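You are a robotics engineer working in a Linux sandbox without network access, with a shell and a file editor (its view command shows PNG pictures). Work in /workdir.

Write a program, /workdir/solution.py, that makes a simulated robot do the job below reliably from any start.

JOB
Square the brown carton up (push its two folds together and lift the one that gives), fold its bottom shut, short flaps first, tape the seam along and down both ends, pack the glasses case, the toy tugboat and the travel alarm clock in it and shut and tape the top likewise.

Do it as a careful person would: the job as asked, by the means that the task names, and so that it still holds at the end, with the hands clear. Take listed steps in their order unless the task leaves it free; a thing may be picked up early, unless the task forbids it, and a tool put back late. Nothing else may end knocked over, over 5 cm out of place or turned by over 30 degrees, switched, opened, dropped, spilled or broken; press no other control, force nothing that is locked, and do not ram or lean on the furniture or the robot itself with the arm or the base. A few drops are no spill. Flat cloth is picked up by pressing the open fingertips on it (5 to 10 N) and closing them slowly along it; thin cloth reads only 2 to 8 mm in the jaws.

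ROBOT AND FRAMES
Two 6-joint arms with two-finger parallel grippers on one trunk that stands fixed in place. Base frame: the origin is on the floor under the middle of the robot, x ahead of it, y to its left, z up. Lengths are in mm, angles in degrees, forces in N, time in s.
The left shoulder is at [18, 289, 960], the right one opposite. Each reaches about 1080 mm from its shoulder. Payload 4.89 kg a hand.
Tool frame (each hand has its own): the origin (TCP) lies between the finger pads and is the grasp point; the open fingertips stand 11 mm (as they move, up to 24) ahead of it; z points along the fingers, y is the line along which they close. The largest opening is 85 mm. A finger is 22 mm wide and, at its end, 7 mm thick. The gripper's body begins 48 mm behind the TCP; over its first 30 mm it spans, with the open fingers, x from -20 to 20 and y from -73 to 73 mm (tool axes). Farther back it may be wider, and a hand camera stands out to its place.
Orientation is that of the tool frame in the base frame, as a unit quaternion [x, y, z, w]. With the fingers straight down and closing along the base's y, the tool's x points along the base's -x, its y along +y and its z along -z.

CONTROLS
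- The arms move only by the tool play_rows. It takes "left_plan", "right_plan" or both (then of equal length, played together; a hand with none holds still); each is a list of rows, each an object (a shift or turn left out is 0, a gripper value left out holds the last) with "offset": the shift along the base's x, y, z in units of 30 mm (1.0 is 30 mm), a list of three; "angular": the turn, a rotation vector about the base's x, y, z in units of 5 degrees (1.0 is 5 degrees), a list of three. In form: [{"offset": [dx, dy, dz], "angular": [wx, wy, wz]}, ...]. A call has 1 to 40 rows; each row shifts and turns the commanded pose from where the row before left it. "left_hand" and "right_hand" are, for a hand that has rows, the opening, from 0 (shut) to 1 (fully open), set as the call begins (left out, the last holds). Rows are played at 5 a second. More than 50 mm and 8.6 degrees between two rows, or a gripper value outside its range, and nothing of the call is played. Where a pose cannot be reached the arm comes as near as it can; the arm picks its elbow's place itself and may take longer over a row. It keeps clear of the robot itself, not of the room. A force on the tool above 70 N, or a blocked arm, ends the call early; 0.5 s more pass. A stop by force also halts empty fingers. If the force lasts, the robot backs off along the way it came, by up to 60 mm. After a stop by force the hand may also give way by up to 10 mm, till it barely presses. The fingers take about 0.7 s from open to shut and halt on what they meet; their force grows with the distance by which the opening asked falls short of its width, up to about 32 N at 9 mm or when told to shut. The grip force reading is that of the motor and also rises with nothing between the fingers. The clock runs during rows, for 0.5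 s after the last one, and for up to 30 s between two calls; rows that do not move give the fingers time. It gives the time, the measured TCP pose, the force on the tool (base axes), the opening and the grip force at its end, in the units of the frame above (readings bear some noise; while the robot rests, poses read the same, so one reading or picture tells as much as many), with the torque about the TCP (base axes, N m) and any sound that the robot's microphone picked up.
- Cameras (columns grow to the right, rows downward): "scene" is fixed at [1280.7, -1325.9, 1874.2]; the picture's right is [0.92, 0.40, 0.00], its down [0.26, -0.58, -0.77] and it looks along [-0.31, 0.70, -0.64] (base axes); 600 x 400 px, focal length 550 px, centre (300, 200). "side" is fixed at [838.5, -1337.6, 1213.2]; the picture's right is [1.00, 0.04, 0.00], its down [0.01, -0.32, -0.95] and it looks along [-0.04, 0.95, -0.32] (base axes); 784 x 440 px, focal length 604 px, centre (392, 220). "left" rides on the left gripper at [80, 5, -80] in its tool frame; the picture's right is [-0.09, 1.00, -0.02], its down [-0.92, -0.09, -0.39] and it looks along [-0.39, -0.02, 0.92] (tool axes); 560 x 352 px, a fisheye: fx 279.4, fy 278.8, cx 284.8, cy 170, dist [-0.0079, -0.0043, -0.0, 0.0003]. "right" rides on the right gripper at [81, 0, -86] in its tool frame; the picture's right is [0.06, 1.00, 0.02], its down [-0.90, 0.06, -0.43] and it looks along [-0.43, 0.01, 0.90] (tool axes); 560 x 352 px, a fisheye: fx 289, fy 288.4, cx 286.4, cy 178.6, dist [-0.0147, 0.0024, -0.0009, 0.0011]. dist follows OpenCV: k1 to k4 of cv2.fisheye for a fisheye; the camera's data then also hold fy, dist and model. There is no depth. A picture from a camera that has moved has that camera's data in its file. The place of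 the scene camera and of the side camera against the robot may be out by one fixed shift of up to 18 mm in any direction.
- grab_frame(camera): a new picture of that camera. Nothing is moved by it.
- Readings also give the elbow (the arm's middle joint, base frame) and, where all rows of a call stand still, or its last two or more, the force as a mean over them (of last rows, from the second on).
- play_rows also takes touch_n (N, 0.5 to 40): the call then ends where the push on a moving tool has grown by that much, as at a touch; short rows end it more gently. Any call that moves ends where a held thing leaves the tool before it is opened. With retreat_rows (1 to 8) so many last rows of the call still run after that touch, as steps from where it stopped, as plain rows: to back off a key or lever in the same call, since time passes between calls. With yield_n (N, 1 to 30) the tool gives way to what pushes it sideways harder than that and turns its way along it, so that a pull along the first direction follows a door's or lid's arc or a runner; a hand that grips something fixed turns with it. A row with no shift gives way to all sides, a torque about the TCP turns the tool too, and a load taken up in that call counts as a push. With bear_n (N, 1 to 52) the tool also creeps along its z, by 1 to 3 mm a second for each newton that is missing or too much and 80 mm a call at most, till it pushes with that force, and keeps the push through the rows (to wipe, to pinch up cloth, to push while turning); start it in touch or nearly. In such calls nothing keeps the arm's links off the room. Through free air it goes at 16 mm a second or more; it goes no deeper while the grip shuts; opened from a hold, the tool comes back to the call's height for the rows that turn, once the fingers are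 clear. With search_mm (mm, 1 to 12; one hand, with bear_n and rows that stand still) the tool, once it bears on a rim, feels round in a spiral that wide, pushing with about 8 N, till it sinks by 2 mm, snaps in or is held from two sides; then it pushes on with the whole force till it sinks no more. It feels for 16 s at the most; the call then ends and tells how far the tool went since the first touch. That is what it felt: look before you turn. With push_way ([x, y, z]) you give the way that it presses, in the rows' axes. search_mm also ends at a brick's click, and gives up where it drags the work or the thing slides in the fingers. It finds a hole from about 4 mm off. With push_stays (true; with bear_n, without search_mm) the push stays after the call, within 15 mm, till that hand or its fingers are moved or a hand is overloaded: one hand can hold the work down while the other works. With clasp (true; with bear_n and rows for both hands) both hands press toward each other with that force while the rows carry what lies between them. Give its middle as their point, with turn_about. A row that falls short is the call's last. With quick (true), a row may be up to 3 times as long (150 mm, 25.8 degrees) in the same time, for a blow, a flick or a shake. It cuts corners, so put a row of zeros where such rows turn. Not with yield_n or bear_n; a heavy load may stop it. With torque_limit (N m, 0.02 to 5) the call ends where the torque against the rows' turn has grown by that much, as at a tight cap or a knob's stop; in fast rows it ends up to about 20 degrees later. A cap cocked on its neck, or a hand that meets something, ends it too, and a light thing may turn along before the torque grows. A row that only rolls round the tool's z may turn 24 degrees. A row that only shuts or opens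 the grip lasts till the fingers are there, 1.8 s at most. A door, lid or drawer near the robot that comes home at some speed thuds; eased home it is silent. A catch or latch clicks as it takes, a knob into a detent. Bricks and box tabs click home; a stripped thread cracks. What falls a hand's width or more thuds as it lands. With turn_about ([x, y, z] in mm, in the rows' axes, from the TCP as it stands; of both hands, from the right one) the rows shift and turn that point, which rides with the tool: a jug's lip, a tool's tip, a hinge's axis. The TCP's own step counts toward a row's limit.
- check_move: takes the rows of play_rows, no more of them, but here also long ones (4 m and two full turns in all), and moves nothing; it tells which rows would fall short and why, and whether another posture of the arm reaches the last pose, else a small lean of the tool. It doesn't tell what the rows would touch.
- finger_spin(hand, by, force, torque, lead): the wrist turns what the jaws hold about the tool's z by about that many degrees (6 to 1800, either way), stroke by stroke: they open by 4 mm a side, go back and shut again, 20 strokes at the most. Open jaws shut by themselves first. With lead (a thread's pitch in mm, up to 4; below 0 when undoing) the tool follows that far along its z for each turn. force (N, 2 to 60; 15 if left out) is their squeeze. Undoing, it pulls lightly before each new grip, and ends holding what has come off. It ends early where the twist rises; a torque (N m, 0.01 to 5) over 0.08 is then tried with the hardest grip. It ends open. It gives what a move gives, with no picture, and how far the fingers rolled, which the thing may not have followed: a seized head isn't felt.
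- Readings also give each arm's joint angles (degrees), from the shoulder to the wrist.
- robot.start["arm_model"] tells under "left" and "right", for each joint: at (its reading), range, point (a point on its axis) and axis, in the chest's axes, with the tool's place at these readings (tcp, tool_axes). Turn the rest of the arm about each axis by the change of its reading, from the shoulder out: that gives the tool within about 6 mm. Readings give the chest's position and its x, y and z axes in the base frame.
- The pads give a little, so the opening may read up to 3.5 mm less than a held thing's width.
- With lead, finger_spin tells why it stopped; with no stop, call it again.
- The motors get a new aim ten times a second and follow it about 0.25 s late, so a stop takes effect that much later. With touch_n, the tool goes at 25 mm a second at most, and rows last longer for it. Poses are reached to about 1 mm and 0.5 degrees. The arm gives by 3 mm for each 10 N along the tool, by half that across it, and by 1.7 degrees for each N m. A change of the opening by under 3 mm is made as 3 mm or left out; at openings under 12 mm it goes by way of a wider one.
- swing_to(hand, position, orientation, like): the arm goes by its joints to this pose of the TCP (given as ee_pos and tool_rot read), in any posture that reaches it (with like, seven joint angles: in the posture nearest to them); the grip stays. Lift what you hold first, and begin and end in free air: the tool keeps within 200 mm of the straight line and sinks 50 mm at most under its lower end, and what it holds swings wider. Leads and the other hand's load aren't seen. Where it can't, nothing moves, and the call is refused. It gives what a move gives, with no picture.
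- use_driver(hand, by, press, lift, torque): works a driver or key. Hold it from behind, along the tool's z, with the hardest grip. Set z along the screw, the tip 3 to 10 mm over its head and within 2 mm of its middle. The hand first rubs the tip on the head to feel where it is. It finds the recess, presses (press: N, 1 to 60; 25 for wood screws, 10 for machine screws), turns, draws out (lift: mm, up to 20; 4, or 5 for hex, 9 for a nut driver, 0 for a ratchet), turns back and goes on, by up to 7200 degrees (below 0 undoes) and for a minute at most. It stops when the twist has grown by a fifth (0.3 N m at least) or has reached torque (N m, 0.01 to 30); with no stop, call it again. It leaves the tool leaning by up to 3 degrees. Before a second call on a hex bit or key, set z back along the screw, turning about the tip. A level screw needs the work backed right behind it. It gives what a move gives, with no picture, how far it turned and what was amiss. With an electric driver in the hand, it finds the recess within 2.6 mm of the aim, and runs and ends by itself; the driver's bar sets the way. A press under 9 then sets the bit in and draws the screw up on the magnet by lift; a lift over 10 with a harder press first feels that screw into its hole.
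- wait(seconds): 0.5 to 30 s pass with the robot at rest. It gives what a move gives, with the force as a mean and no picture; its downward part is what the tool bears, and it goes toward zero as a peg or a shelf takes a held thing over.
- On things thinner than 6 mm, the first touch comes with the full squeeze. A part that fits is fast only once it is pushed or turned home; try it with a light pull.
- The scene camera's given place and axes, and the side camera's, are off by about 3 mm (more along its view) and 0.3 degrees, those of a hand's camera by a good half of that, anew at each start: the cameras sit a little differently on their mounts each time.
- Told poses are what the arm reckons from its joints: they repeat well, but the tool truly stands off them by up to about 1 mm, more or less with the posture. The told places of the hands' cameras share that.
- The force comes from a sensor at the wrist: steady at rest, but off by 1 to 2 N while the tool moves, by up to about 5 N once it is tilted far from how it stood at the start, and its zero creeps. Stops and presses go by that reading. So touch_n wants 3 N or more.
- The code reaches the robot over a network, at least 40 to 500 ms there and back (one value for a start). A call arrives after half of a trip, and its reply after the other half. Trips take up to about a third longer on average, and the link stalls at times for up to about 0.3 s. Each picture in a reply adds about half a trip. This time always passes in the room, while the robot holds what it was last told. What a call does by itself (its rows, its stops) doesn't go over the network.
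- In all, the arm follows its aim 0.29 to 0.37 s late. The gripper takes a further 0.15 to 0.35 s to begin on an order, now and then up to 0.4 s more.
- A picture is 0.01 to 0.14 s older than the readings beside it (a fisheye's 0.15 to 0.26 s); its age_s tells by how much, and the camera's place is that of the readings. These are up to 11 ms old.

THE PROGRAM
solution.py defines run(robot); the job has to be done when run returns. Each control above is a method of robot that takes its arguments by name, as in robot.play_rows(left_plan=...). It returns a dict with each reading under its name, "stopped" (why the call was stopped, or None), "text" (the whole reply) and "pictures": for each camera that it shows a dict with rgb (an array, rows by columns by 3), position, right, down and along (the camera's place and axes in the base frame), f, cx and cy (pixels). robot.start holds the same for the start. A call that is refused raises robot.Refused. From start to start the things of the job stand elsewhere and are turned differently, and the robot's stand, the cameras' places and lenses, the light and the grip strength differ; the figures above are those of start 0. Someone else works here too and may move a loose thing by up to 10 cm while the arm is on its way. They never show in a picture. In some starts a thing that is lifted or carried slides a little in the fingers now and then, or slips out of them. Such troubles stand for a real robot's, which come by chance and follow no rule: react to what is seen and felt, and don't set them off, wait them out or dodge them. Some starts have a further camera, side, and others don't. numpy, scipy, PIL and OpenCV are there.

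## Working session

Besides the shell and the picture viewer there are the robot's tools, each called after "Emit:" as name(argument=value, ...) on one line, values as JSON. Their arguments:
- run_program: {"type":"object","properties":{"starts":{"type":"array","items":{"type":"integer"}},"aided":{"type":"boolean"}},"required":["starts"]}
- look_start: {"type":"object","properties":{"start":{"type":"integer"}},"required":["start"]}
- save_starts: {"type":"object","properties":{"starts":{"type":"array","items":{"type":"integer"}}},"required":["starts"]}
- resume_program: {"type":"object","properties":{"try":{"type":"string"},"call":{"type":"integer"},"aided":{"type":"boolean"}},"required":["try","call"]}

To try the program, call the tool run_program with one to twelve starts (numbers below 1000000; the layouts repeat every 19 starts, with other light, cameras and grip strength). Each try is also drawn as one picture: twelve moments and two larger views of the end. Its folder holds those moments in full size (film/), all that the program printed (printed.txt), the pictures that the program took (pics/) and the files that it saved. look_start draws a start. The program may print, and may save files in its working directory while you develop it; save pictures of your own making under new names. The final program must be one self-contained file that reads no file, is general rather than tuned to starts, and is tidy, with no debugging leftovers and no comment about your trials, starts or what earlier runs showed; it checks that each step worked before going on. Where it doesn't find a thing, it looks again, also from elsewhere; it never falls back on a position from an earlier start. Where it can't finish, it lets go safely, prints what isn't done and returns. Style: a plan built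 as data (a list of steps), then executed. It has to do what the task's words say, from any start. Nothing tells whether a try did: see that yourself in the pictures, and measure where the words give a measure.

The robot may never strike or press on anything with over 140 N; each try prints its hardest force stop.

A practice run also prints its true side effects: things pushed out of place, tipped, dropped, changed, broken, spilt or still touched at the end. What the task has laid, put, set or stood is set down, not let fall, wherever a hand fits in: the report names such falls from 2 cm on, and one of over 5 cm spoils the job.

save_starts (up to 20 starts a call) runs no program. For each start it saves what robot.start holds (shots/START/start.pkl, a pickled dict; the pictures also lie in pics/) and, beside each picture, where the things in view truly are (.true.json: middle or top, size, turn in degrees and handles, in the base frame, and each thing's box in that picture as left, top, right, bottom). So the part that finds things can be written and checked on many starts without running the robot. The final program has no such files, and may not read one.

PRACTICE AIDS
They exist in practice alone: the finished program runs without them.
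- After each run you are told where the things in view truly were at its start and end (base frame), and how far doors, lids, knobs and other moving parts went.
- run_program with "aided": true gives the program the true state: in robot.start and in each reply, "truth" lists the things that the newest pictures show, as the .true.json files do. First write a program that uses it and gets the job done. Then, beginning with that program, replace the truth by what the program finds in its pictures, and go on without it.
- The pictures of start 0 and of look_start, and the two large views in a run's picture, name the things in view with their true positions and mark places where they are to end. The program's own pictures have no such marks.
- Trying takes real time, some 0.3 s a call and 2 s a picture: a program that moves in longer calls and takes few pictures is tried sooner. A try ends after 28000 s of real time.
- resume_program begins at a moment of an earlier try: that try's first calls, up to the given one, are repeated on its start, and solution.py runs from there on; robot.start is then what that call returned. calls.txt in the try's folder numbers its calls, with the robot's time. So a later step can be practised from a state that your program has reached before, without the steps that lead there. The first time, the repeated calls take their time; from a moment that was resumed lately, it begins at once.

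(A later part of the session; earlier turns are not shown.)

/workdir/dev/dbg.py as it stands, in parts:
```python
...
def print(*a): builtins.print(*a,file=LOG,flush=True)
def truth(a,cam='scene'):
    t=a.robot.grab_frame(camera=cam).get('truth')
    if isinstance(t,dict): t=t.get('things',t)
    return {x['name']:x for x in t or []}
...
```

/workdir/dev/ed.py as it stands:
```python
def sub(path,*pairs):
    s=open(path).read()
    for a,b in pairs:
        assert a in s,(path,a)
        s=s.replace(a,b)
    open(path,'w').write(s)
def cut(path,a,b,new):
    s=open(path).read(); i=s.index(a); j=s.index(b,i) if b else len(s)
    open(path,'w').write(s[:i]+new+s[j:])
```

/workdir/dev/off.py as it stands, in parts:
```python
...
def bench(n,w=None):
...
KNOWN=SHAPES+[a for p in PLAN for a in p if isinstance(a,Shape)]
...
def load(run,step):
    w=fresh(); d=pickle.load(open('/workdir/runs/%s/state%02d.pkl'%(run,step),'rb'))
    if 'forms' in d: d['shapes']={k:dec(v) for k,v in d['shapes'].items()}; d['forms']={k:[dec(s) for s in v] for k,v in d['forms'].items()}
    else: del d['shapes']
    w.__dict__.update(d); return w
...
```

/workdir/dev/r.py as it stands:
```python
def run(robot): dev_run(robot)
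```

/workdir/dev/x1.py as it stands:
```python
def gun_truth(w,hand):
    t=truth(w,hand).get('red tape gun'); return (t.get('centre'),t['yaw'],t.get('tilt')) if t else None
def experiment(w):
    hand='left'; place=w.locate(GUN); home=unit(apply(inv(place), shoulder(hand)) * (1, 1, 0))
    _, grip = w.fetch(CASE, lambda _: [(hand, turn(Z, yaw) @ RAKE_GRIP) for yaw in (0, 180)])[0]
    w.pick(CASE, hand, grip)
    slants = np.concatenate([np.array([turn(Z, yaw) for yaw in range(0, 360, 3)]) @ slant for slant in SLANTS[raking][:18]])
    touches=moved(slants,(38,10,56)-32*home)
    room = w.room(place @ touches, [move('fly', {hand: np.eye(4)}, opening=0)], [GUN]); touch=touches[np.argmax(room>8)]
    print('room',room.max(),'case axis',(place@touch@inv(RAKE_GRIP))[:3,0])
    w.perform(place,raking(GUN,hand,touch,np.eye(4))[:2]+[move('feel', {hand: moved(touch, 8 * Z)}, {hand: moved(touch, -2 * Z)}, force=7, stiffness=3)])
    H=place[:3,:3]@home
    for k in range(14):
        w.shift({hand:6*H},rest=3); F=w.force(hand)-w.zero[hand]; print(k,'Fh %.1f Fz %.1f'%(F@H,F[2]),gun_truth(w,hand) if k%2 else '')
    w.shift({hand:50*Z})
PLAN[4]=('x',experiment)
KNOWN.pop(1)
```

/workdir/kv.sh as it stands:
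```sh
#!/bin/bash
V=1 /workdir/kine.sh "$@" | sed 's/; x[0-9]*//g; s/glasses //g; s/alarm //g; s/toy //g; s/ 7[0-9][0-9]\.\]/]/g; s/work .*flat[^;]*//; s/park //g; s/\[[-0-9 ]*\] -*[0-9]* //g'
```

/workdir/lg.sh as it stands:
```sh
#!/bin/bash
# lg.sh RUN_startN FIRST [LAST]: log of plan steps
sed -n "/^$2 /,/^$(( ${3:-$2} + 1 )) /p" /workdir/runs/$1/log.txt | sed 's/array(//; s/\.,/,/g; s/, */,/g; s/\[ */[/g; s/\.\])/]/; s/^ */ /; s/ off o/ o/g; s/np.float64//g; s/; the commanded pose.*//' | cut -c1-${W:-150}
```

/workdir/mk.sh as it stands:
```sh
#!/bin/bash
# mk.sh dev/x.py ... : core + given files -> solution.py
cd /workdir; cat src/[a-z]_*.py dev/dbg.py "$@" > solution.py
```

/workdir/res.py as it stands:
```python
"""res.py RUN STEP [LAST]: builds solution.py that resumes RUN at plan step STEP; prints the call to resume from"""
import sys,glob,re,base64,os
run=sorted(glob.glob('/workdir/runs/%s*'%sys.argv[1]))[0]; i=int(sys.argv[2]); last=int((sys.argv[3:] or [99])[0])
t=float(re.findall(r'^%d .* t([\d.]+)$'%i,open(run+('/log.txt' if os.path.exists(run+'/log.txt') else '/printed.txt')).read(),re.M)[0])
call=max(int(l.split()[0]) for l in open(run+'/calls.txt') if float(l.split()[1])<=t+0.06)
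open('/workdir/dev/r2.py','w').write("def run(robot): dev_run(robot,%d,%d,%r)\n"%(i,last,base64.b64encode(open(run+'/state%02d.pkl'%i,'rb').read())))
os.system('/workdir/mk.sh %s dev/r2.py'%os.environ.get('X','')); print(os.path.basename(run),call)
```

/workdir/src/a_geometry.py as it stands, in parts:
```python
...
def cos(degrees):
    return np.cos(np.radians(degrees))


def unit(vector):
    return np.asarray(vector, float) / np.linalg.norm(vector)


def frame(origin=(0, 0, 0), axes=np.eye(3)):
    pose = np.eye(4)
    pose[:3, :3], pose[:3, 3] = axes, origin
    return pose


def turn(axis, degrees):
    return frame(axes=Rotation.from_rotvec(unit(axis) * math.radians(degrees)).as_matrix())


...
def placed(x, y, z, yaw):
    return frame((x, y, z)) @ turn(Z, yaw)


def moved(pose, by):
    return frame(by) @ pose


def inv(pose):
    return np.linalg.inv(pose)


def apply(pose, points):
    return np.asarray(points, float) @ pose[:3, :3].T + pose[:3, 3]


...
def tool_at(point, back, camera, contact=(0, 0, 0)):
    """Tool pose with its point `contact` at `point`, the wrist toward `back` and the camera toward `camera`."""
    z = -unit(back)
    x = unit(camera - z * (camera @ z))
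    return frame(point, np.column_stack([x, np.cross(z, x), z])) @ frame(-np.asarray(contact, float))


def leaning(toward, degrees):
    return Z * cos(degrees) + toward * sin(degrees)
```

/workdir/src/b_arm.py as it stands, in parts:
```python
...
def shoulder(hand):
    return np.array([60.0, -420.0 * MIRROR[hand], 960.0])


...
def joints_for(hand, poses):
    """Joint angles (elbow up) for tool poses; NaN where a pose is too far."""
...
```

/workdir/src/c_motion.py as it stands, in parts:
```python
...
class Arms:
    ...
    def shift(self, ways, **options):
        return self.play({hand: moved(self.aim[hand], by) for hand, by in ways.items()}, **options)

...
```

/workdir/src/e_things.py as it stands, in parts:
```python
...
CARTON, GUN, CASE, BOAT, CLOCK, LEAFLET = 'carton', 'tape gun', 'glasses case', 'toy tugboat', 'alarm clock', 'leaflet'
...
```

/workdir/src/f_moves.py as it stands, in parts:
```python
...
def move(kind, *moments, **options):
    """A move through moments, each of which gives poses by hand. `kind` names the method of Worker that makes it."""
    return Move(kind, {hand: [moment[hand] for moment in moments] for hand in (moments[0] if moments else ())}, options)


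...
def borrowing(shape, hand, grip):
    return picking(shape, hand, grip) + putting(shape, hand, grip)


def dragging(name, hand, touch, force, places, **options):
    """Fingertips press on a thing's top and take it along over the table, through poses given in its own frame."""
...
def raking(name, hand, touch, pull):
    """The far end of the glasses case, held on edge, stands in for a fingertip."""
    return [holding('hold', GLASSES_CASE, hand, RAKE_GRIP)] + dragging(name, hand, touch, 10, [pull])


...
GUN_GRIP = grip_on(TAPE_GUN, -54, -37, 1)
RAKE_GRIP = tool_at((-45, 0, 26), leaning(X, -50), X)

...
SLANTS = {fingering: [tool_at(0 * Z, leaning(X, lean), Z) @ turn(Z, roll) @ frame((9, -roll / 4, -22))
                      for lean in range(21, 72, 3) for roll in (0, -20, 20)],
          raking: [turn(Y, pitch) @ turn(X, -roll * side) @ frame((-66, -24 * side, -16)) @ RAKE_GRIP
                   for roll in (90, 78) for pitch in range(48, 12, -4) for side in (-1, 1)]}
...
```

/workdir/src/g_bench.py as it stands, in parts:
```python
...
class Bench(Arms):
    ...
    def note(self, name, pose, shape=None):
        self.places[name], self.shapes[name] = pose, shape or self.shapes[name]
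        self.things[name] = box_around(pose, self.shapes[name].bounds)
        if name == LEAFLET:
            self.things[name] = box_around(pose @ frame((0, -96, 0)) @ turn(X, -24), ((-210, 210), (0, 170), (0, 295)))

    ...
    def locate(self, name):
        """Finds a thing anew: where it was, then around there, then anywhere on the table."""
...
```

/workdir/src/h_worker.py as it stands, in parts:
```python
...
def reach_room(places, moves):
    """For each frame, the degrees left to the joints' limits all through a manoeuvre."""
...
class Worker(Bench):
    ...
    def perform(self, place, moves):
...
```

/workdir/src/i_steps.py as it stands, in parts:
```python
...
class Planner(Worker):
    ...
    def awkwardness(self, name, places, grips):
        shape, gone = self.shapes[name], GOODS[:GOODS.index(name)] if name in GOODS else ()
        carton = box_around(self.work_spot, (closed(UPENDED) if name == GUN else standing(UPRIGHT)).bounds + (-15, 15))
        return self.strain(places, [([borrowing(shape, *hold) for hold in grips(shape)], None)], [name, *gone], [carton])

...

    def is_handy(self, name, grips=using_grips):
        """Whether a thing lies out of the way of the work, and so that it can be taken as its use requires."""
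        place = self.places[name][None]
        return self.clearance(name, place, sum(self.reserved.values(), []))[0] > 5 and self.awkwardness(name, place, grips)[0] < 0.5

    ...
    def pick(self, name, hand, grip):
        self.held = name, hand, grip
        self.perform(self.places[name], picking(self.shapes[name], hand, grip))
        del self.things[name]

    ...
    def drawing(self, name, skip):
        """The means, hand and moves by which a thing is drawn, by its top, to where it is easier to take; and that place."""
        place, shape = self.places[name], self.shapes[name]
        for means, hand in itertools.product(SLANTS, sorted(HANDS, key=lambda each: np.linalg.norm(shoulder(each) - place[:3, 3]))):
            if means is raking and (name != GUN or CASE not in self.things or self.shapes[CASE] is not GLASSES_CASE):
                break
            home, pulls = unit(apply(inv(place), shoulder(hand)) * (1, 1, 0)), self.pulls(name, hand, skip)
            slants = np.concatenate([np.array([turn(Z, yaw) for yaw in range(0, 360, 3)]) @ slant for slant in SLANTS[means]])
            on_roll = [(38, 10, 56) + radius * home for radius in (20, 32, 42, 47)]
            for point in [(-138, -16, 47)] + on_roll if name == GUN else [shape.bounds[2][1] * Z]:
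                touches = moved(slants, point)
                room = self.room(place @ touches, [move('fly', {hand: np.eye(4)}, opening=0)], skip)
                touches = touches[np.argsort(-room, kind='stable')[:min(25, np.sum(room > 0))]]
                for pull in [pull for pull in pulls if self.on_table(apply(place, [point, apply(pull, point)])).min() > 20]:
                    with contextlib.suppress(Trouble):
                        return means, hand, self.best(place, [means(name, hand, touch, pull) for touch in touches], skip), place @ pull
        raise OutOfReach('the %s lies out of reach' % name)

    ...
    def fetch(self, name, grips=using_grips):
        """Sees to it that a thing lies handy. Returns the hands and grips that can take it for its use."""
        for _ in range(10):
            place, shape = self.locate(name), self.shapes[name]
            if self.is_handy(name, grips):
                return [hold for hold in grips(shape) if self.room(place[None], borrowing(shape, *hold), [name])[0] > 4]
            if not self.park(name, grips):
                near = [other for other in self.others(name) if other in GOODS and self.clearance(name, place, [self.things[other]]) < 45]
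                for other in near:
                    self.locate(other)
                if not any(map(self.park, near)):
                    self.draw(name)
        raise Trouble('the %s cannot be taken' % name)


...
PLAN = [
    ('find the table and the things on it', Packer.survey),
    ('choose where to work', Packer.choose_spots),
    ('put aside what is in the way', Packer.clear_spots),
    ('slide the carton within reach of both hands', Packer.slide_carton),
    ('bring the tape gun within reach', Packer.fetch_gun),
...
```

```bash
cd /workdir && sed -i 's/SLANTS\[raking\]\[:18\]/SLANTS[raking]/' dev/x1.py; cat > /tmp/t.py <<'E'
exec(open('/workdir/dev/off.py').read())
KNOWN.pop(1)
for w,hand in ((load('052_start11',4),'left'),(bench(7),'right')):
    place=w.places[GUN]; home=unit(apply(inv(place), shoulder(hand)) * (1, 1, 0)); w.things.pop(CARTON)
    for roll in (90,78,66):
      for pitch in (40,28,16):
        slants = np.concatenate([np.array([turn(Z, yaw) for yaw in range(0, 360, 3)]) @ turn(Y, pitch) @ turn(X, -roll * side) @ frame((-66, -24 * side, -16)) @ RAKE_GRIP for side in (-1,1)])
        touches=moved(slants,(38,10,56)-25*home)
        room = w.room(place @ touches, [move('fly', {hand: np.eye(4)}, opening=0)], [GUN]); k=room.argmax(); T=place@touches[k]
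        print(roll,pitch,'%.1f'%room.max(),joints_for(hand,T),(T@inv(RAKE_GRIP))[:3,0]*100)
E
python3 /tmp/t.py
```

```text
90 40 -2.5 [  2.   93.2   2.5 154.9 106.1  71. ] [ 65.6 -39.5 -64.3]
90 28 6.2 [  3.9  92.9  11.2 171.  113.6  80.8] [ 81.8 -33.2 -46.9]
90 16 -22.0 [  3.3  97.2  11.3 185.4 111.8  84.5] [ 89.1 -36.1 -27.6]
78 40 -0.6 [ -3.9  89.7   4.4 143.8  66.7 -87.3] [ 68.9  33.5 -64.3]
78 28 10.3 [  2.7  87.9  16.4 163.7 110.4  91.1] [ 80.  -37.4 -46.9]
78 16 5.1 [  5.1  95.1  10.1 172.4 118.9 100. ] [ 92.4 -26.6 -27.6]
66 40 -99.0 [   5.6    nan    nan    nan  101.5 -115.2] [-18.5  74.3 -64.3]
66 28 6.9 [  2.1  87.5  11.9 150.8 109.  102.7] [ 80.  -37.4 -46.9]
66 16 14.6 [  4.2  88.   19.6 166.6 115.9 112.6] [ 92.4 -26.6 -27.6]
90 40 -99.0 [-13.4   nan   nan   nan  72.4 128.7] [-11.6  75.7 -64.3]
90 28 -99.0 [-14.9   nan   nan   nan  68.7 117.5] [-13.4  87.3 -46.9]
90 16 -99.0 [-15.9   nan   nan   nan  66.3 105.9] [-14.6  95.  -27.6]
78 40 -99.0 [-12.7   nan   nan   nan  76.3 121.6] [-11.6  75.7 -64.3]
78 28 -99.0 [-14.4   nan   nan   nan  71.5 111.1] [-13.4  87.3 -46.9]
78 16 -99.0 [-15.7   nan   nan   nan  67.9  99.9] [-14.6  95.  -27.6]
66 40 -99.0 [-12.1   nan   nan   nan  79.5 114.3] [-11.6  75.7 -64.3]
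66 28 -99.0 [-14.1   nan   nan   nan  73.6 104.3] [-13.4  87.3 -46.9]
66 16 -99.0 [-15.7   nan   nan   nan  68.7  93.8] [-14.6  95.  -27.6]
```

```bash
cd /workdir && sed -i 's/-32\*home/-25*home/; s/np.argmax(room>8)/np.argmax(room)/' dev/x1.py; X=dev/x1.py python3 res.py 052_start11 4 4
```

```text
052_start11 110
```

Emit:
resume_program(try="052_start11", call=110, aided=true)

```text
start 11: the program ran to its end; ended at 413 s after 49 calls; force stops 0; side effects: lp case is still touched; picture: runs/055_start11/film.png
truly, at the start (base frame, mm): brown carton middle [698.0, 188.0, 721.0], turned -12.0 degrees; glasses case middle [437.0, -26.0, 735.0], turned -9.0 degrees; brown carton inside top [689.0, 147.0, 798.0], turned -12.0 degrees; toy tugboat middle [475.0, 148.0, 741.0], turned 106.0 degrees; travel alarm clock middle [593.0, -22.0, 746.0], turned 133.0 degrees; brown carton left top flap middle [681.0, 276.0, 728.0], turned to 0.0 degrees (shut 90.0, open 0.0); brown carton left wall middle [664.0, 195.0, 728.0], turned to 2.0 degrees (shut 90.0, open 0.0); brown carton front top flap middle [716.0, 272.0, 721.0], turned to 0.0 degrees (shut 90.0, open 0.0); brown carton left bottom flap middle [647.0, 114.0, 728.0], turned to 0.0 degrees (shut 90.0, open 0.0); brown carton front bottom flap middle [680.0, 103.0, 721.0], turned to 0.0 degrees (shut 90.0, open 0.0); leaflet middle [785.0, 484.0, 852.0], turned -3.0 degrees; brown carton back top flap middle [863.0, 241.0, 730.0], turned to 0.0 degrees (shut 90.0, open 0.0); brown carton back wall middle [845.0, 157.0, 730.0], turned to 178.0 degrees (shut 90.0, open 0.0); brown carton back bottom flap middle [827.0, 72.0, 730.0], turned to 0.0 degrees (shut 90.0, open 0.0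); brown carton right top flap middle [896.0, 230.0, 724.0], turned to -0.0 degrees (shut 90.0, open 0.0)
truly, at the end (base frame, mm): brown carton middle [532.0, 62.0, 721.0], turned 48.0 degrees; glasses case middle [1060.0, 327.0, 872.0], turned 160.0 degrees; brown carton inside top [564.0, 34.0, 798.0], turned 48.0 degrees; toy tugboat middle [302.0, 477.0, 741.0], turned 106.0 degrees; travel alarm clock middle [450.0, 511.0, 746.0], turned -150.0 degrees; red tape gun middle [1119.0, 262.0, 748.0], turned 110.0 degrees; leaflet middle [785.0, 484.0, 852.0], turned -3.0 degrees; brown carton right bottom flap middle [717.0, 145.0, 724.0], turned to -0.0 degrees (shut 90.0, open 0.0); brown carton back bottom flap middle [696.0, 116.0, 730.0], turned to 0.0 degrees (shut 90.0, open 0.0); brown carton back wall middle [632.0, 174.0, 730.0], turned to 178.0 degrees (shut 90.0, open 0.0)
truly, parts that move: brown carton left top flap turns from 90 (shut) to 0 (open) degrees: 0 at the start, 0 to 0 on the way, 0 at the end; brown carton left wall turns from 90 (shut) to 0 (open) degrees: 2 at the start, 2 to 2 on the way, 2 at the end; brown carton front top flap turns from 90 (shut) to 0 (open) degrees: 0 at the start, 0 to 0 on the way, 0 at the end; brown carton left bottom flap turns from 90 (shut) to 0 (open) degrees: 0 at the start, 0 to 0 on the way, 0 at the end; brown carton front bottom flap turns from 90 (shut) to 0 (open) degrees: 0 at the start, 0 to 0 on the way, 0 at the end; brown carton back top flap turns from 90 (shut) to 0 (open) degrees: 0 at the start, 0 to 0 on the way, 0 at the end; brown carton back wall turns from 90 (shut) to 0 (open) degrees: 178 at the start, 178 to 178 on the way, 178 at the end; brown carton back bottom flap turns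 from 90 (shut) to 0 (open) degrees: 0 at the start, 0 to 0 on the way, 0 at the end
```

```bash
cd /workdir && cat runs/055*/log.txt | cut -c1-120 | head -26
```

```text
4 x t315.4
  locate gun (1184,261) 103 err -4 2 -1 0.99/4064
  locate case (425,390) 149 err 1 1 1 1.00/3072 0.41/2139
  verify glasses case -0.40
  verify glasses case -0.38
    take l F[-0.4,0.6,0.8] off o52 g44 | r F[1.2,-1.4,0.2] off o85 g0  t363
    glide l F[0.5,0.4,0.4] off o52  t365
room 6.86668962953528 case axis [ 0.85703383 -0.31631995 -0.40673664]
    feel l F[0.9,0.8,6.1] off[0.0,0.0,-0.9] o52  t389
0 Fh -0.8 Fz 5.8 
1 Fh -1.4 Fz 5.9 ([1181.0, 257.0, 748.0], 103.0, 0)
2 Fh -2.2 Fz 6.4 
3 Fh -2.7 Fz 5.8 ([1172.0, 258.0, 748.0], 104.0, 0)
4 Fh -1.6 Fz 5.4 
5 Fh -2.1 Fz 5.2 ([1162.0, 259.0, 748.0], 105.0, 0)
6 Fh -2.4 Fz 5.6 
7 Fh -2.6 Fz 5.7 ([1151.0, 260.0, 748.0], 106.0, 0)
8 Fh -2.7 Fz 5.3 
9 Fh -2.6 Fz 5.7 ([1140.0, 261.0, 748.0], 107.0, 0)
10 Fh -1.9 Fz 6.2 
11 Fh -2.6 Fz 5.8 ([1129.0, 262.0, 748.0], 108.0, 0)
12 Fh -2.1 Fz 5.8 
13 Fh -1.7 Fz 5.8 ([1119.0, 262.0, 748.0], 109.0, 0)
5 end t413.1
```

```bash
cd /workdir && cat > dev/x1.py <<'E'
def gun_truth(w,hand):
    t=truth(w,hand).get('red tape gun'); return (t.get('centre'),t['yaw'],t.get('tilt')) if t else None
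def experiment(w):
    hand='left'; place=w.locate(GUN)
    _, grip = w.fetch(CASE, lambda _: [(hand, turn(Z, yaw) @ RAKE_GRIP) for yaw in (0, 180)])[0]
    w.pick(CASE, hand, grip)
    slants = np.concatenate([np.array([turn(Z, yaw) for yaw in range(0, 360, 3)]) @ slant for slant in SLANTS[raking]])
    for r,force,step,n in ((-20,7,8,1),(25,7,3,5),(25,10,8,1),(25,7,2,1),(38,7,3,5)):
        home=unit(apply(inv(place), shoulder(hand)) * (1, 1, 0))
        touches=moved(slants,(38,10,56)+r*home)
        room = reach_room(place @ touches, [move('fly', {hand: np.eye(4)}, opening=0)]); touches=touches[room>min(room.max()-6,20)][::3]
        room = w.room(place @ touches, [move('fly', {hand: np.eye(4)}, opening=0)], [GUN]); touch=touches[np.argmax(room)]
        print('TEST',r,force,step,'room %.0f'%room.max(),'case axis',(place@touch@inv(RAKE_GRIP))[:3,0].round(2))
        w.perform(place,raking(GUN,hand,touch,np.eye(4))[:2]+[move('feel', {hand: moved(touch, 8 * Z)}, {hand: moved(touch, -2 * Z)}, force=force, stiffness=3)])
        H=place[:3,:3]@home; print('  ',gun_truth(w,hand))
        for k in range(n):
            w.shift({hand:30/n*H},rest=3,step=step); F=w.force(hand)-w.zero[hand]; print('  Fh %.1f Fz %.1f'%(F@H,F[2]),gun_truth(w,hand))
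        t=gun_truth(w,hand); w.shift({hand:50*Z}); place=placed(*t[0][:2],w.table,t[1]); w.note(GUN,place)
PLAN[4]=('x',experiment)
KNOWN.pop(1)
E
X=dev/x1.py python3 res.py 052_start11 4 4
```

```text
052_start11 110
```

Emit:
resume_program(try="052_start11", call=110, aided=true)

```text
start 11: the program ran to its end; ended at 478 s after 100 calls; force stops 0; side effects: lp case is still touched; picture: runs/056_start11/film.png
truly, at the start (base frame, mm): brown carton middle [698.0, 188.0, 721.0], turned -12.0 degrees; glasses case middle [437.0, -26.0, 735.0], turned -9.0 degrees; brown carton inside top [689.0, 147.0, 798.0], turned -12.0 degrees; toy tugboat middle [475.0, 148.0, 741.0], turned 106.0 degrees; travel alarm clock middle [593.0, -22.0, 746.0], turned 133.0 degrees; brown carton left top flap middle [681.0, 276.0, 728.0], turned to 0.0 degrees (shut 90.0, open 0.0); brown carton left wall middle [664.0, 195.0, 728.0], turned to 2.0 degrees (shut 90.0, open 0.0); brown carton front top flap middle [716.0, 272.0, 721.0], turned to 0.0 degrees (shut 90.0, open 0.0); brown carton left bottom flap middle [647.0, 114.0, 728.0], turned to 0.0 degrees (shut 90.0, open 0.0); brown carton front bottom flap middle [680.0, 103.0, 721.0], turned to 0.0 degrees (shut 90.0, open 0.0); leaflet middle [785.0, 484.0, 852.0], turned -3.0 degrees; brown carton back top flap middle [863.0, 241.0, 730.0], turned to 0.0 degrees (shut 90.0, open 0.0); brown carton back wall middle [845.0, 157.0, 730.0], turned to 178.0 degrees (shut 90.0, open 0.0); brown carton back bottom flap middle [827.0, 72.0, 730.0], turned to 0.0 degrees (shut 90.0, open 0.0); brown carton right top flap middle [896.0, 230.0, 724.0], turned to -0.0 degrees (shut 90.0, open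 0.0)
truly, at the end (base frame, mm): brown carton middle [532.0, 62.0, 721.0], turned 48.0 degrees; glasses case middle [1059.0, 316.0, 888.0], turned 161.0 degrees; brown carton inside top [564.0, 34.0, 798.0], turned 48.0 degrees; toy tugboat middle [302.0, 477.0, 741.0], turned 106.0 degrees; travel alarm clock middle [450.0, 511.0, 746.0], turned -150.0 degrees; red tape gun middle [1174.0, 261.0, 748.0], turned 105.0 degrees; leaflet middle [783.0, 503.0, 852.0], turned -1.0 degrees; brown carton right bottom flap middle [717.0, 145.0, 724.0], turned to -0.0 degrees (shut 90.0, open 0.0); brown carton back bottom flap middle [696.0, 116.0, 730.0], turned to 0.0 degrees (shut 90.0, open 0.0)
truly, parts that move: brown carton left top flap turns from 90 (shut) to 0 (open) degrees: 0 at the start, 0 to 0 on the way, 0 at the end; brown carton left wall turns from 90 (shut) to 0 (open) degrees: 2 at the start, 2 to 2 on the way, 2 at the end; brown carton front top flap turns from 90 (shut) to 0 (open) degrees: 0 at the start, 0 to 0 on the way, 0 at the end; brown carton left bottom flap turns from 90 (shut) to 0 (open) degrees: 0 at the start, 0 to 0 on the way, 0 at the end; brown carton front bottom flap turns from 90 (shut) to 0 (open) degrees: 0 at the start, 0 to 0 on the way, 0 at the end; brown carton back top flap turns from 90 (shut) to 0 (open) degrees: 0 at the start, 0 to 0 on the way, 0 at the end; brown carton back wall turns from 90 (shut) to 0 (open) degrees: 178 at the start, 178 to 178 on the way, 178 at the end; brown carton back bottom flap turns from 90 (shut) to 0 (open) degrees: 0 at the start, 0 to 0 on the way, 0 at the end
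```

```bash
cd /workdir && cat runs/056*/log.txt | cut -c1-120 | sed -n 8,42p
```

```text
TEST -20 7 8 room -21 case axis [ 0.88 -0.38 -0.28]
    feel l F[-0.3,2.1,6.9] off[0.0,0.0,1.4] o52  t388
   ([1182.0, 257.0, 748.0], 102.0, 0)
  Fh -1.9 Fz 6.8 ([1167.0, 259.0, 748.0], 105.0, 0)
TEST 25 7 3 room 25 case axis [ 0.6  -0.3  -0.74]
    feel l F[1.0,1.5,7.1] off[0.0,0.0,4.6] o52  t406
   ([1167.0, 259.0, 748.0], 105.0, 0)
  Fh 0.2 Fz 3.8 ([1165.0, 259.0, 750.0], 105.0, 4)
  Fh 0.6 Fz 4.7 ([1165.0, 259.0, 750.0], 105.0, 4)
  Fh 0.1 Fz 5.0 ([1165.0, 258.0, 750.0], 105.0, 4)
  Fh 0.4 Fz 3.5 ([1164.0, 258.0, 750.0], 105.0, 4)
  Fh 0.1 Fz 3.9 ([1164.0, 258.0, 750.0], 105.0, 5)
TEST 25 10 8 room 25 case axis [ 0.58 -0.33 -0.74]
    feel l F[1.1,1.9,9.5] off[0.0,0.0,1.9] o52  t429
   ([1168.0, 259.0, 748.0], 105.0, 0)
  Fh -0.5 Fz 4.0 ([1163.0, 258.0, 752.0], 105.0, 9)
TEST 25 7 2 room 25 case axis [ 0.58 -0.33 -0.74]
    feel l F[0.3,0.3,7.0] off[0.0,0.0,3.6] o52  t446
   ([1170.0, 260.0, 748.0], 105.0, 0)
  Fh -0.5 Fz 2.9 ([1167.0, 259.0, 750.0], 105.0, 5)
TEST 38 7 3 room 25 case axis [ 0.61 -0.27 -0.74]
    feel l F[0.0,1.2,6.3] off[0.0,0.0,3.1] o52  t467
   ([1170.0, 260.0, 749.0], 105.0, 1)
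  Fh -1.4 Fz 3.6 ([1169.0, 259.0, 750.0], 105.0, 4)
  Fh -0.9 Fz 3.3 ([1167.0, 259.0, 751.0], 105.0, 8)
  Fh -0.8 Fz 2.8 ([1168.0, 259.0, 751.0], 105.0, 6)
  Fh 0.2 Fz -0.4 ([1174.0, 261.0, 748.0], 105.0, 0)
  Fh -0.0 Fz 0.5 ([1174.0, 261.0, 748.0], 105.0, 0)
5 end t478.2
```

```bash
cd /workdir; cat > /tmp/t.py <<'E'
exec(open('/workdir/dev/off.py').read())
w,hand=bench(7),'right'
place=w.places[GUN]; home=unit(apply(inv(place), shoulder(hand)) * (1, 1, 0)); w.things.pop(CARTON); print(home,np.linalg.norm((apply(place,(38,10,0))-shoulder(hand))[:2]))
for along,lean,z in ((-45,-50,26),(-55,-50,26),(-55,-55,24)):
  G=tool_at((along, 0, z), leaning(X, lean), X); print(along,lean)
  for roll in (90,75,60,45):
    line=''
    for pitch in (30,24,18,12):
        slants = np.concatenate([np.array([turn(Z, yaw) for yaw in range(0, 360, 3)]) @ turn(Y, pitch) @ turn(X, -roll * side) @ frame((-66, -24 * side, -16+12*cos(roll))) @ G for side in (-1,1)])
        best=None
        for r in range(-20,60,3):
            touches=moved(slants,(38,10,56)-r*home)
            room = w.room(place @ touches, [move('fly', {hand: np.eye(4)}, opening=52)], [GUN])
            if room.max()>1: best=r
            else: break
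        line+=' p%d:%s'%(pitch,best)
    print('  roll',roll,line)
E
python3 /tmp/t.py
```

```text
[0.2 1.  0. ] 1148.8448605096341
-45 -50
  roll 90  p30:4 p24:7 p18:4 p12:None
  roll 75  p30:1 p24:10 p18:13 p12:13
  roll 60  p30:-11 p24:4 p18:13 p12:19
  roll 45  p30:None p24:-8 p18:7 p12:19
-55 -50
  roll 90  p30:13 p24:16 p18:13 p12:None
  roll 75  p30:10 p24:19 p18:22 p12:22
  roll 60  p30:-2 p24:13 p18:22 p12:28
  roll 45  p30:-20 p24:-2 p18:16 p12:28
-55 -55
  roll 90  p30:16 p24:19 p18:19 p12:None
  roll 75  p30:13 p24:22 p18:25 p12:25
  roll 60  p30:4 p24:16 p18:28 p12:31
  roll 45  p30:-14 p24:7 p18:22 p12:34
```

```bash
cd /workdir && cat > /tmp/t.py <<'E'
exec(open('/workdir/dev/off.py').read())
for n in (1,3,9,18,11,7):
    w=bench(n); place=w.places[GUN]; hand='left' if n==11 else 'right'; w.things.pop(CARTON)
    home=unit(apply(inv(place), shoulder(hand)) * (1, 1, 0)); slants = np.concatenate([np.array([turn(Z, yaw) for yaw in range(0, 360, 3)]) @ slant for slant in SLANTS[fingering]])
    print(n,(home*100).round(),['%.0f'%w.room(place @ moved(slants,p), [move('fly', {hand: np.eye(4)}, opening=0)], [GUN]).max() for p in [(-138,-16,47)]+[(38,10,56)+r*home for r in (0,10,20,32)]])
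E
python3 /tmp/t.py; for r in 051_start3 051_start18; do W=110 ./lg.sh $r 4 | grep -v verify | head -18; done; grep -h -A4 "^4 " runs/046_start9/log.txt | head; grep -h -A14 "^4 " runs/046_start9/log.txt | grep locate
```

```text
1 [-72.  70.   0.] ['19', '-99', '-99', '-99', '-99']
3 [59. 81.  0.] ['-99', '8', '17', '22', '25']
9 [  2. 100.   0.] ['-99', '12', '19', '23', '25']
18 [-52.  85.   0.] ['12', '-99', '-99', '-99', '-99']
11 [35. 94.  0.] ['-99', '-99', '-99', '-3', '-0']
7 [18. 98.  0.] ['-99', '-99', '-99', '-99', '-99']
 4 bring the tape gun within reach t294.1
 locate gun (1137,-707) 111 err -1 1 -0 1.00/3488
 feel r F[3.6,5.2,18.4] off[0.0,0.0,-5.7] o0  t324
 glide r F[-3.1,-5.3,19.8] o0  t329
 glide r F[0.1,-0.5,-0.2] o0  t331
 locate gun (1019,-683) 112 err -2 0 -1 1.00/3163
 feel r F[2.5,3.6,17.3] off[0.0,0.0,-2.5] o0  t366
 glide r F[-3.5,-3.3,15.5] o0  t371
 glide r F[0.4,0.2,-0.5] o0  t373
 locate gun (911,-619) 113 err -3 2 -1 0.83/1513
 park tape gun right [921. -535.  712.] 60 0.91
 take l F[1.0,0.1,0.1] o85 g0 | r F[-0.1,-1.1,0.8] o22 g26  t399
 glide r F[-0.0,-0.0,-3.8] o22  t402
 land r F[-0.0,-0.7,4.1] o22  t417
 glide r F[-0.0,-0.1,3.5] o45  t422
 locate gun (915,-537) 60 err -1 -0 -0 0.80/1989
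 5 square the carton up t425.3
 4 bring the tape gun within reach t282.7
 locate gun (1188,-329) 63 err -3 -2 0 1.00/4095
 feel r F[-3.4,3.4,18.4] off[0.0,0.0,-13.6] o0  t332
 glide r F[3.7,-6.2,20.7] o0  t337
 glide r F[0.3,-0.3,-0.6] o0  t339
 locate gun (1098,-355) 45 err -1 -3 -0 1.00/3388
 locate gun (1101,-354) 45 err -3 -2 -0 1.00/3264
 park tape gun right [1063. -186.  720.] -30 0.62
 TROUBLE the tape gun has moved t373
 TRUTH  box [614.0,-7.0,799.0] 50.0 case [786.0,379.0,737.0] -30.0; tugboat [948.0,-283.0,743.0] -120.0; clock
 locate carton (630,78) -129  0.98/35353
 locate gun (1101,-355) 45 err -3 -2 -0 1.00/3274
 park tape gun right [1063. -186.  720.] -30 0.61
 take l F[-0.3,-0.0,-0.1] o85 g0 | r F[-0.6,-0.1,0.6] o24 g31  t408
 glide r F[-0.9,0.5,-4.7] o24  t410
 land r F[-0.2,0.7,3.8] o24  t427
 glide r F[-0.0,0.6,3.6] o44  t432
 locate gun (1060,-188) -30 err 0 1 0 1.00/3046
4 bring the tape gun within reach t291.8
  locate gun (1152,-384) 93 err -2 2 -0 1.00/3281
  verify tape gun -0.51
    feel r F[0.2,2.8,17.9] off[0.0,0.0,-5.1] o0  t329
    glide r F[-0.4,-6.0,17.5] off o0  t334
  locate gun (1152,-384) 93 err -2 2 -0 1.00/3281
  locate gun (1032,-389) 93 err -2 1 -0 1.00/2882
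  locate gun (965,-326) 75 err -2 2 -0 1.00/2521
  locate gun (965,-327) 75 err -1 1 0 0.86/2554
```

```bash
cd /workdir && cat > /tmp/e.py <<'E'
exec(open('/workdir/dev/ed.py').read())
sub('src/i_steps.py',
('''            on_roll = [(38, 10, 56) + radius * home for radius in (20, 32, 42, 47)]
            for point in [(-138, -16, 47)] + on_roll if name == GUN else [shape.bounds[2][1] * Z]:
''','''            for point in purchases(means, shape, home):
'''))
sub('src/f_moves.py',
('''dragging(name, hand, touch, 10, [pull])
''','''dragging(name, hand, touch, 6, [pull])


def purchases(means, shape, home):
    """The points of its top by which a thing can be drawn toward `home` without tipping."""
    if shape.name != GUN:
        return [shape.bounds[2][1] * Z]
    hub, handle_end = np.array([38, 10, 56]), np.array([-138, -16, 47])
    if means is raking:
        return [hub - beyond * home for beyond in (25, 20, 15)]
    return [handle_end, hub + 10 * home, hub + 20 * home]
'''),
("RAKE_GRIP = tool_at((-45, 0, 26)","RAKE_GRIP = tool_at((-54, 0, 26)"),
('''frame((-66, -24 * side, -16)) @ RAKE_GRIP
                   for roll in (90, 78) for pitch in range(48, 12, -4) for side in (-1, 1)]}''','''frame((-66, -24 * side, 12 * cos(roll) - 16)) @ RAKE_GRIP
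                   for roll in (78, 65) for pitch in range(28, 15, -3) for side in (-1, 1)]}'''))
E
python3 /tmp/e.py; ./kv.sh 7 11 3 9; ./mk.sh dev/r.py
```

```text
3 ok sim 1132 cpu 26 ; case right 0.41; tugboat left 0.68; clock left 0.76; draw tape gun fingering right by (-128,20) to 986; draw tape gun fingering right by (-114,63) to 860; tape gun right 0.65
7 ok sim 1153 cpu 31 ; case left 0.5; tugboat left 0.6; clock left 0.78; draw tape gun raking right by (-130,3) to 1035; case left 1.06; draw tape gun fingering right by (-121,47) to 913; draw tape gun fingering right by (-98,86) to 821; tape gun right 0.4
9 ok sim 1015 cpu 37 ; case left 0.3; tugboat left 1.02; clock left 0.66; draw tape gun fingering right by (-129,16) to 962; draw tape gun fingering right by (-129,16) to 835; tape gun right 0.37
11 ok sim 1203 cpu 29 ; case left 0.73; tugboat right 1.32; clock left 1.09; draw tape gun raking left by (-130,-5) to 1006; draw tape gun fingering left by (-61,-115) to 973; draw tape gun fingering left by (-121,-49) to 875; tape gun right 0.85
```

```bash
cd /workdir && cat > /tmp/e.py <<'E'
exec(open('/workdir/dev/ed.py').read())
sub('src/i_steps.py',
("def is_handy(self, name, grips=using_grips):","def is_handy(self, name, grips=using_grips, limit=0.5):"),
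("self.awkwardness(name, place, grips)[0] < 0.5","self.awkwardness(name, place, grips)[0] < limit"),
('''        for _ in range(10):
            place, shape = self.locate(name), self.shapes[name]
            if self.is_handy(name, grips):
                return [hold for hold in grips(shape) if self.room(place[None], borrowing(shape, *hold), [name])[0] > 4]
''','''        for limit in np.linspace(0.5, 1.5, 10):
            place, shape = self.locate(name), self.shapes[name]
            if self.is_handy(name, grips, limit):
                rooms = [self.room(place[None], borrowing(shape, *hold), [name])[0] for hold in grips(shape)]
                return [hold for hold, room in zip(grips(shape), rooms) if room >= min(4, max(rooms))]
'''))
E
python3 /tmp/e.py; ./kv.sh 15 7; ./mk.sh dev/r.py; mkdir -p bak/057; cp src/* bak/057
```

```text
7 ok sim 1153 cpu 31 ; case left 0.5; tugboat left 0.6; clock left 0.78; draw tape gun raking right by (-130,3) to 1035; case left 1.06; draw tape gun fingering right by (-121,47) to 913; draw tape gun fingering right by (-98,86) to 821; tape gun right 0.4
15 FAIL tape the bottom: the tape gun lies out of reach sim 355 cpu 12 ; case right 0.76; tugboat left 1.65; clock left 1.41
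```

Emit:
run_program(starts=[7,11,16,17], aided=true)

```text
start 7: the program ran to its end; ended at 1669 s after 586 calls; force stops 0; side effects: none; picture: runs/057_start7/film.png
truly, at the start (base frame, mm): brown carton middle [849.0, -256.0, 719.0], turned -50.0 degrees; glasses case middle [608.0, 9.0, 733.0], turned -156.0 degrees; brown carton inside top [817.0, -283.0, 795.0], turned -50.0 degrees; toy tugboat middle [803.0, -33.0, 739.0], turned -137.0 degrees; travel alarm clock middle [674.0, -100.0, 744.0], turned 56.0 degrees; brown carton left bottom flap middle [763.0, -282.0, 725.0], turned to 0.0 degrees (shut 90.0, open 0.0); brown carton front bottom flap middle [783.0, -311.0, 719.0], turned to 0.0 degrees (shut 90.0, open 0.0); brown carton back bottom flap middle [878.0, -426.0, 728.0], turned to 0.0 degrees (shut 90.0, open 0.0); brown carton left wall middle [826.0, -229.0, 725.0], turned to 2.0 degrees (shut 90.0, open 0.0); brown carton right bottom flap middle [904.0, -451.0, 721.0], turned to -0.0 degrees (shut 90.0, open 0.0); brown carton back wall middle [945.0, -371.0, 728.0], turned to 178.0 degrees (shut 90.0, open 0.0); brown carton right wall middle [967.0, -398.0, 721.0], turned to 2.0 degrees (shut 90.0, open 0.0); brown carton left top flap middle [890.0, -176.0, 725.0], turned to 0.0 degrees (shut 90.0, open 0.0); brown carton front top flap middle [915.0, -201.0, 719.0], turned to 0.0 degrees (shut 90.0, open 0.0); brown carton back top flap middle [1011.0, -316.0, 728.0], turned to 0.0 degrees (shut 90.0, open 0.0); brown carton right top flap middle [1031.0, -345.0, 721.0], turned to -0.0 degrees (shut 90.0, open 0.0)
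truly, at the end (base frame, mm): brown carton middle [639.0, 40.0, 767.0], turned -44.0 degrees; glasses case middle [540.0, -26.0, 740.0], turned -46.0 degrees; brown carton inside top [585.0, -15.0, 725.0], turned -44.0 degrees; toy tugboat middle [601.0, 20.0, 745.0], turned 138.0 degrees; travel alarm clock middle [645.0, -70.0, 751.0], turned 45.0 degrees
truly, parts that move: brown carton left bottom flap turns from 90 (shut) to 0 (open) degrees: 0 at the start, -0.1 to 123.2 on the way, 89.7 at the end; brown carton front bottom flap turns from 90 (shut) to 0 (open) degrees: 0 at the start, 0 to 90.3 on the way, 90 at the end; brown carton back bottom flap turns from 90 (shut) to 0 (open) degrees: 0 at the start, 0 to 90.3 on the way, 90 at the end; brown carton left wall turns from 90 (shut) to 0 (open) degrees: 2 at the start, 2 to 135 on the way, 89.8 at the end; brown carton right bottom flap turns from 90 (shut) to 0 (open) degrees: -0 at the start, -0 to 124.1 on the way, 89.7 at the end; brown carton back wall turns from 90 (shut) to 0 (open) degrees: 178 at the start, 45 to 178 on the way, 90.2 at the end; brown carton right wall turns from 90 (shut) to 0 (open) degrees: 2 at the start, 2 to 135 on the way, 89.8 at the end; brown carton left top flap turns from 90 (shut) to 0 (open) degrees: 0 at the start, -0.1 to 122.1 on the way, 90 at the end

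start 11: the program ran to its end; ended at 2155 s after 750 calls; force stops 0; side effects: none; picture: runs/057_start11/film.png
truly, at the start (base frame, mm): brown carton middle [698.0, 188.0, 721.0], turned -12.0 degrees; glasses case middle [437.0, -26.0, 735.0], turned -9.0 degrees; brown carton inside top [689.0, 147.0, 798.0], turned -12.0 degrees; toy tugboat middle [475.0, 148.0, 741.0], turned 106.0 degrees; travel alarm clock middle [593.0, -22.0, 746.0], turned 133.0 degrees; brown carton left top flap middle [681.0, 276.0, 728.0], turned to 0.0 degrees (shut 90.0, open 0.0); brown carton left wall middle [664.0, 195.0, 728.0], turned to 2.0 degrees (shut 90.0, open 0.0); brown carton front top flap middle [716.0, 272.0, 721.0], turned to 0.0 degrees (shut 90.0, open 0.0); brown carton left bottom flap middle [647.0, 114.0, 728.0], turned to 0.0 degrees (shut 90.0, open 0.0); brown carton front bottom flap middle [680.0, 103.0, 721.0], turned to 0.0 degrees (shut 90.0, open 0.0); leaflet middle [785.0, 484.0, 852.0], turned -3.0 degrees; brown carton back top flap middle [863.0, 241.0, 730.0], turned to 0.0 degrees (shut 90.0, open 0.0); brown carton back wall middle [845.0, 157.0, 730.0], turned to 178.0 degrees (shut 90.0, open 0.0); brown carton back bottom flap middle [827.0, 72.0, 730.0], turned to 0.0 degrees (shut 90.0, open 0.0); brown carton right top flap middle [896.0, 230.0, 724.0], turned to -0.0 degrees (shut 90.0, open 0.0)
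truly, at the end (base frame, mm): brown carton middle [462.0, 32.0, 769.0], turned 152.0 degrees; glasses case middle [459.0, 77.0, 742.0], turned -30.0 degrees; brown carton inside top [498.0, 100.0, 727.0], turned 152.0 degrees; toy tugboat middle [506.0, 138.0, 747.0], turned 153.0 degrees; travel alarm clock middle [571.0, 59.0, 754.0], turned 62.0 degrees; brown carton back top flap middle [516.0, 134.0, 817.0], turned to 90.2 degrees (shut 90.0, open 0.0)
truly, parts that move: brown carton left top flap turns from 90 (shut) to 0 (open) degrees: 0 at the start, -0.1 to 122.6 on the way, 89.9 at the end; brown carton left wall turns from 90 (shut) to 0 (open) degrees: 2 at the start, 2 to 135 on the way, 89.8 at the end; brown carton front top flap turns from 90 (shut) to 0 (open) degrees: 0 at the start, -0.1 to 90.3 on the way, 90.2 at the end; brown carton left bottom flap turns from 90 (shut) to 0 (open) degrees: 0 at the start, -0.1 to 123.4 on the way, 89.7 at the end; brown carton front bottom flap turns from 90 (shut) to 0 (open) degrees: 0 at the start, 0 to 90.3 on the way, 90 at the end; brown carton back top flap turns from 90 (shut) to 0 (open) degrees: 0 at the start, 0 to 90.3 on the way, 90.2 at the end; brown carton back wall turns from 90 (shut) to 0 (open) degrees: 178 at the start, 45 to 178 on the way, 90.2 at the end; brown carton back bottom flap turns from 90 (shut) to 0 (open) degrees: 0 at the start, 0 to 90.3 on the way, 90 at the end
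T 10 the tape gun sits askew in the hand
T 19 the tape gun sits askew in the hand
T 19 the tape gun sits askew in the hand

start 16: the program ran to its end; ended at 1721 s after 532 calls; force stops 0; side effects: none; picture: runs/057_start16/film.png
truly, at the start (base frame, mm): brown carton middle [850.0, -231.0, 720.0], turned -50.0 degrees; glasses case middle [557.0, -55.0, 734.0], turned -6.0 degrees; brown carton inside top [818.0, -258.0, 797.0], turned -50.0 degrees; toy tugboat middle [716.0, 57.0, 740.0], turned 29.0 degrees; travel alarm clock middle [824.0, -58.0, 745.0], turned -33.0 degrees; brown carton front bottom flap middle [783.0, -286.0, 720.0], turned to 0.0 degrees (shut 90.0, open 0.0); brown carton left bottom flap middle [764.0, -257.0, 727.0], turned to 0.0 degrees (shut 90.0, open 0.0); brown carton back bottom flap middle [879.0, -402.0, 729.0], turned to 0.0 degrees (shut 90.0, open 0.0); brown carton right bottom flap middle [904.0, -426.0, 723.0], turned to -0.0 degrees (shut 90.0, open 0.0); brown carton left wall middle [828.0, -204.0, 727.0], turned to 2.0 degrees (shut 90.0, open 0.0); brown carton back wall middle [946.0, -347.0, 729.0], turned to 178.0 degrees (shut 90.0, open 0.0); brown carton right wall middle [968.0, -374.0, 723.0], turned to 2.0 degrees (shut 90.0, open 0.0); brown carton left top flap middle [891.0, -152.0, 727.0], turned to 0.0 degrees (shut 90.0, open 0.0); brown carton front top flap middle [916.0, -176.0, 720.0], turned to 0.0 degrees (shut 90.0, open 0.0); brown carton back top flap middle [1012.0, -291.0, 729.0], turned to 0.0 degrees (shut 90.0, open 0.0); brown carton right top flap middle [1031.0, -321.0, 723.0], turned to -0.0 degrees (shut 90.0, open 0.0)
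truly, at the end (base frame, mm): brown carton middle [687.0, -31.0, 768.0], turned -50.0 degrees; glasses case middle [582.0, -87.0, 742.0], turned -53.0 degrees; brown carton inside top [628.0, -80.0, 726.0], turned -50.0 degrees; toy tugboat middle [643.0, -45.0, 746.0], turned -48.0 degrees; travel alarm clock middle [681.0, -143.0, 753.0], turned -140.0 degrees
truly, parts that move: brown carton front bottom flap turns from 90 (shut) to 0 (open) degrees: 0 at the start, 0 to 90.3 on the way, 90 at the end; brown carton left bottom flap turns from 90 (shut) to 0 (open) degrees: 0 at the start, -0.1 to 124.4 on the way, 89.7 at the end; brown carton back bottom flap turns from 90 (shut) to 0 (open) degrees: 0 at the start, 0 to 90.3 on the way, 90 at the end; brown carton right bottom flap turns from 90 (shut) to 0 (open) degrees: -0 at the start, -0.1 to 122.2 on the way, 89.7 at the end; brown carton left wall turns from 90 (shut) to 0 (open) degrees: 2 at the start, 2 to 135 on the way, 89.9 at the end; brown carton back wall turns from 90 (shut) to 0 (open) degrees: 178 at the start, 45 to 178 on the way, 90.1 at the end; brown carton right wall turns from 90 (shut) to 0 (open) degrees: 2 at the start, 2 to 135 on the way, 89.9 at the end; brown carton left top flap turns from 90 (shut) to 0 (open) degrees: 0 at the start, -0.1 to 123 on the way, 89.9 at the end
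T 2 stopped in row 6 (left hand): the held thing left the tool

start 17: the program ran to its end; ended at 1541 s after 494 calls; force stops 0; side effects: none; picture: runs/057_start17/film.png
truly, at the start (base frame, mm): brown carton middle [760.0, -193.0, 720.0], turned -21.0 degrees; glasses case middle [803.0, 134.0, 734.0], turned 161.0 degrees; brown carton inside top [745.0, -233.0, 797.0], turned -21.0 degrees; toy tugboat middle [617.0, 19.0, 740.0], turned -103.0 degrees; travel alarm clock middle [561.0, -97.0, 745.0], turned 88.0 degrees; brown carton left bottom flap middle [697.0, -257.0, 726.0], turned to 0.0 degrees (shut 90.0, open 0.0); brown carton front bottom flap middle [728.0, -274.0, 720.0], turned to 0.0 degrees (shut 90.0, open 0.0); brown carton left wall middle [727.0, -181.0, 726.0], turned to 2.0 degrees (shut 90.0, open 0.0); brown carton left top flap middle [757.0, -104.0, 726.0], turned to 0.0 degrees (shut 90.0, open 0.0); brown carton front top flap middle [792.0, -113.0, 720.0], turned to 0.0 degrees (shut 90.0, open 0.0); brown carton back bottom flap middle [868.0, -329.0, 729.0], turned to 0.0 degrees (shut 90.0, open 0.0)
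truly, at the end (base frame, mm): brown carton middle [636.0, 53.0, 768.0], turned -39.0 degrees; glasses case middle [542.0, -19.0, 741.0], turned 139.0 degrees; brown carton inside top [588.0, -7.0, 726.0], turned -39.0 degrees; toy tugboat middle [604.0, 29.0, 746.0], turned 141.0 degrees; travel alarm clock middle [650.0, -55.0, 752.0], turned 50.0 degrees
truly, parts that move: brown carton left bottom flap turns from 90 (shut) to 0 (open) degrees: 0 at the start, -0.1 to 124 on the way, 89.7 at the end; brown carton front bottom flap turns from 90 (shut) to 0 (open) degrees: 0 at the start, 0 to 90.3 on the way, 90 at the end; brown carton left wall turns from 90 (shut) to 0 (open) degrees: 2 at the start, 2 to 135 on the way, 89.8 at the end; brown carton left top flap turns from 90 (shut) to 0 (open) degrees: 0 at the start, -0.1 to 123.7 on the way, 89.9 at the end; brown carton front top flap turns from 90 (shut) to 0 (open) degrees: 0 at the start, -0.1 to 90.3 on the way, 90.2 at the end; brown carton back bottom flap turns from 90 (shut) to 0 (open) degrees: 0 at the start, 0 to 90.3 on the way, 90 at the end; brown carton back top flap turns from 90 (shut) to 0 (open) degrees: 0 at the start, 0 to 90.3 on the way, 90.2 at the end; brown carton back wall turns from 90 (shut) to 0 (open) degrees: 178 at the start, 45 to 178 on the way, 90.2 at the end
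```

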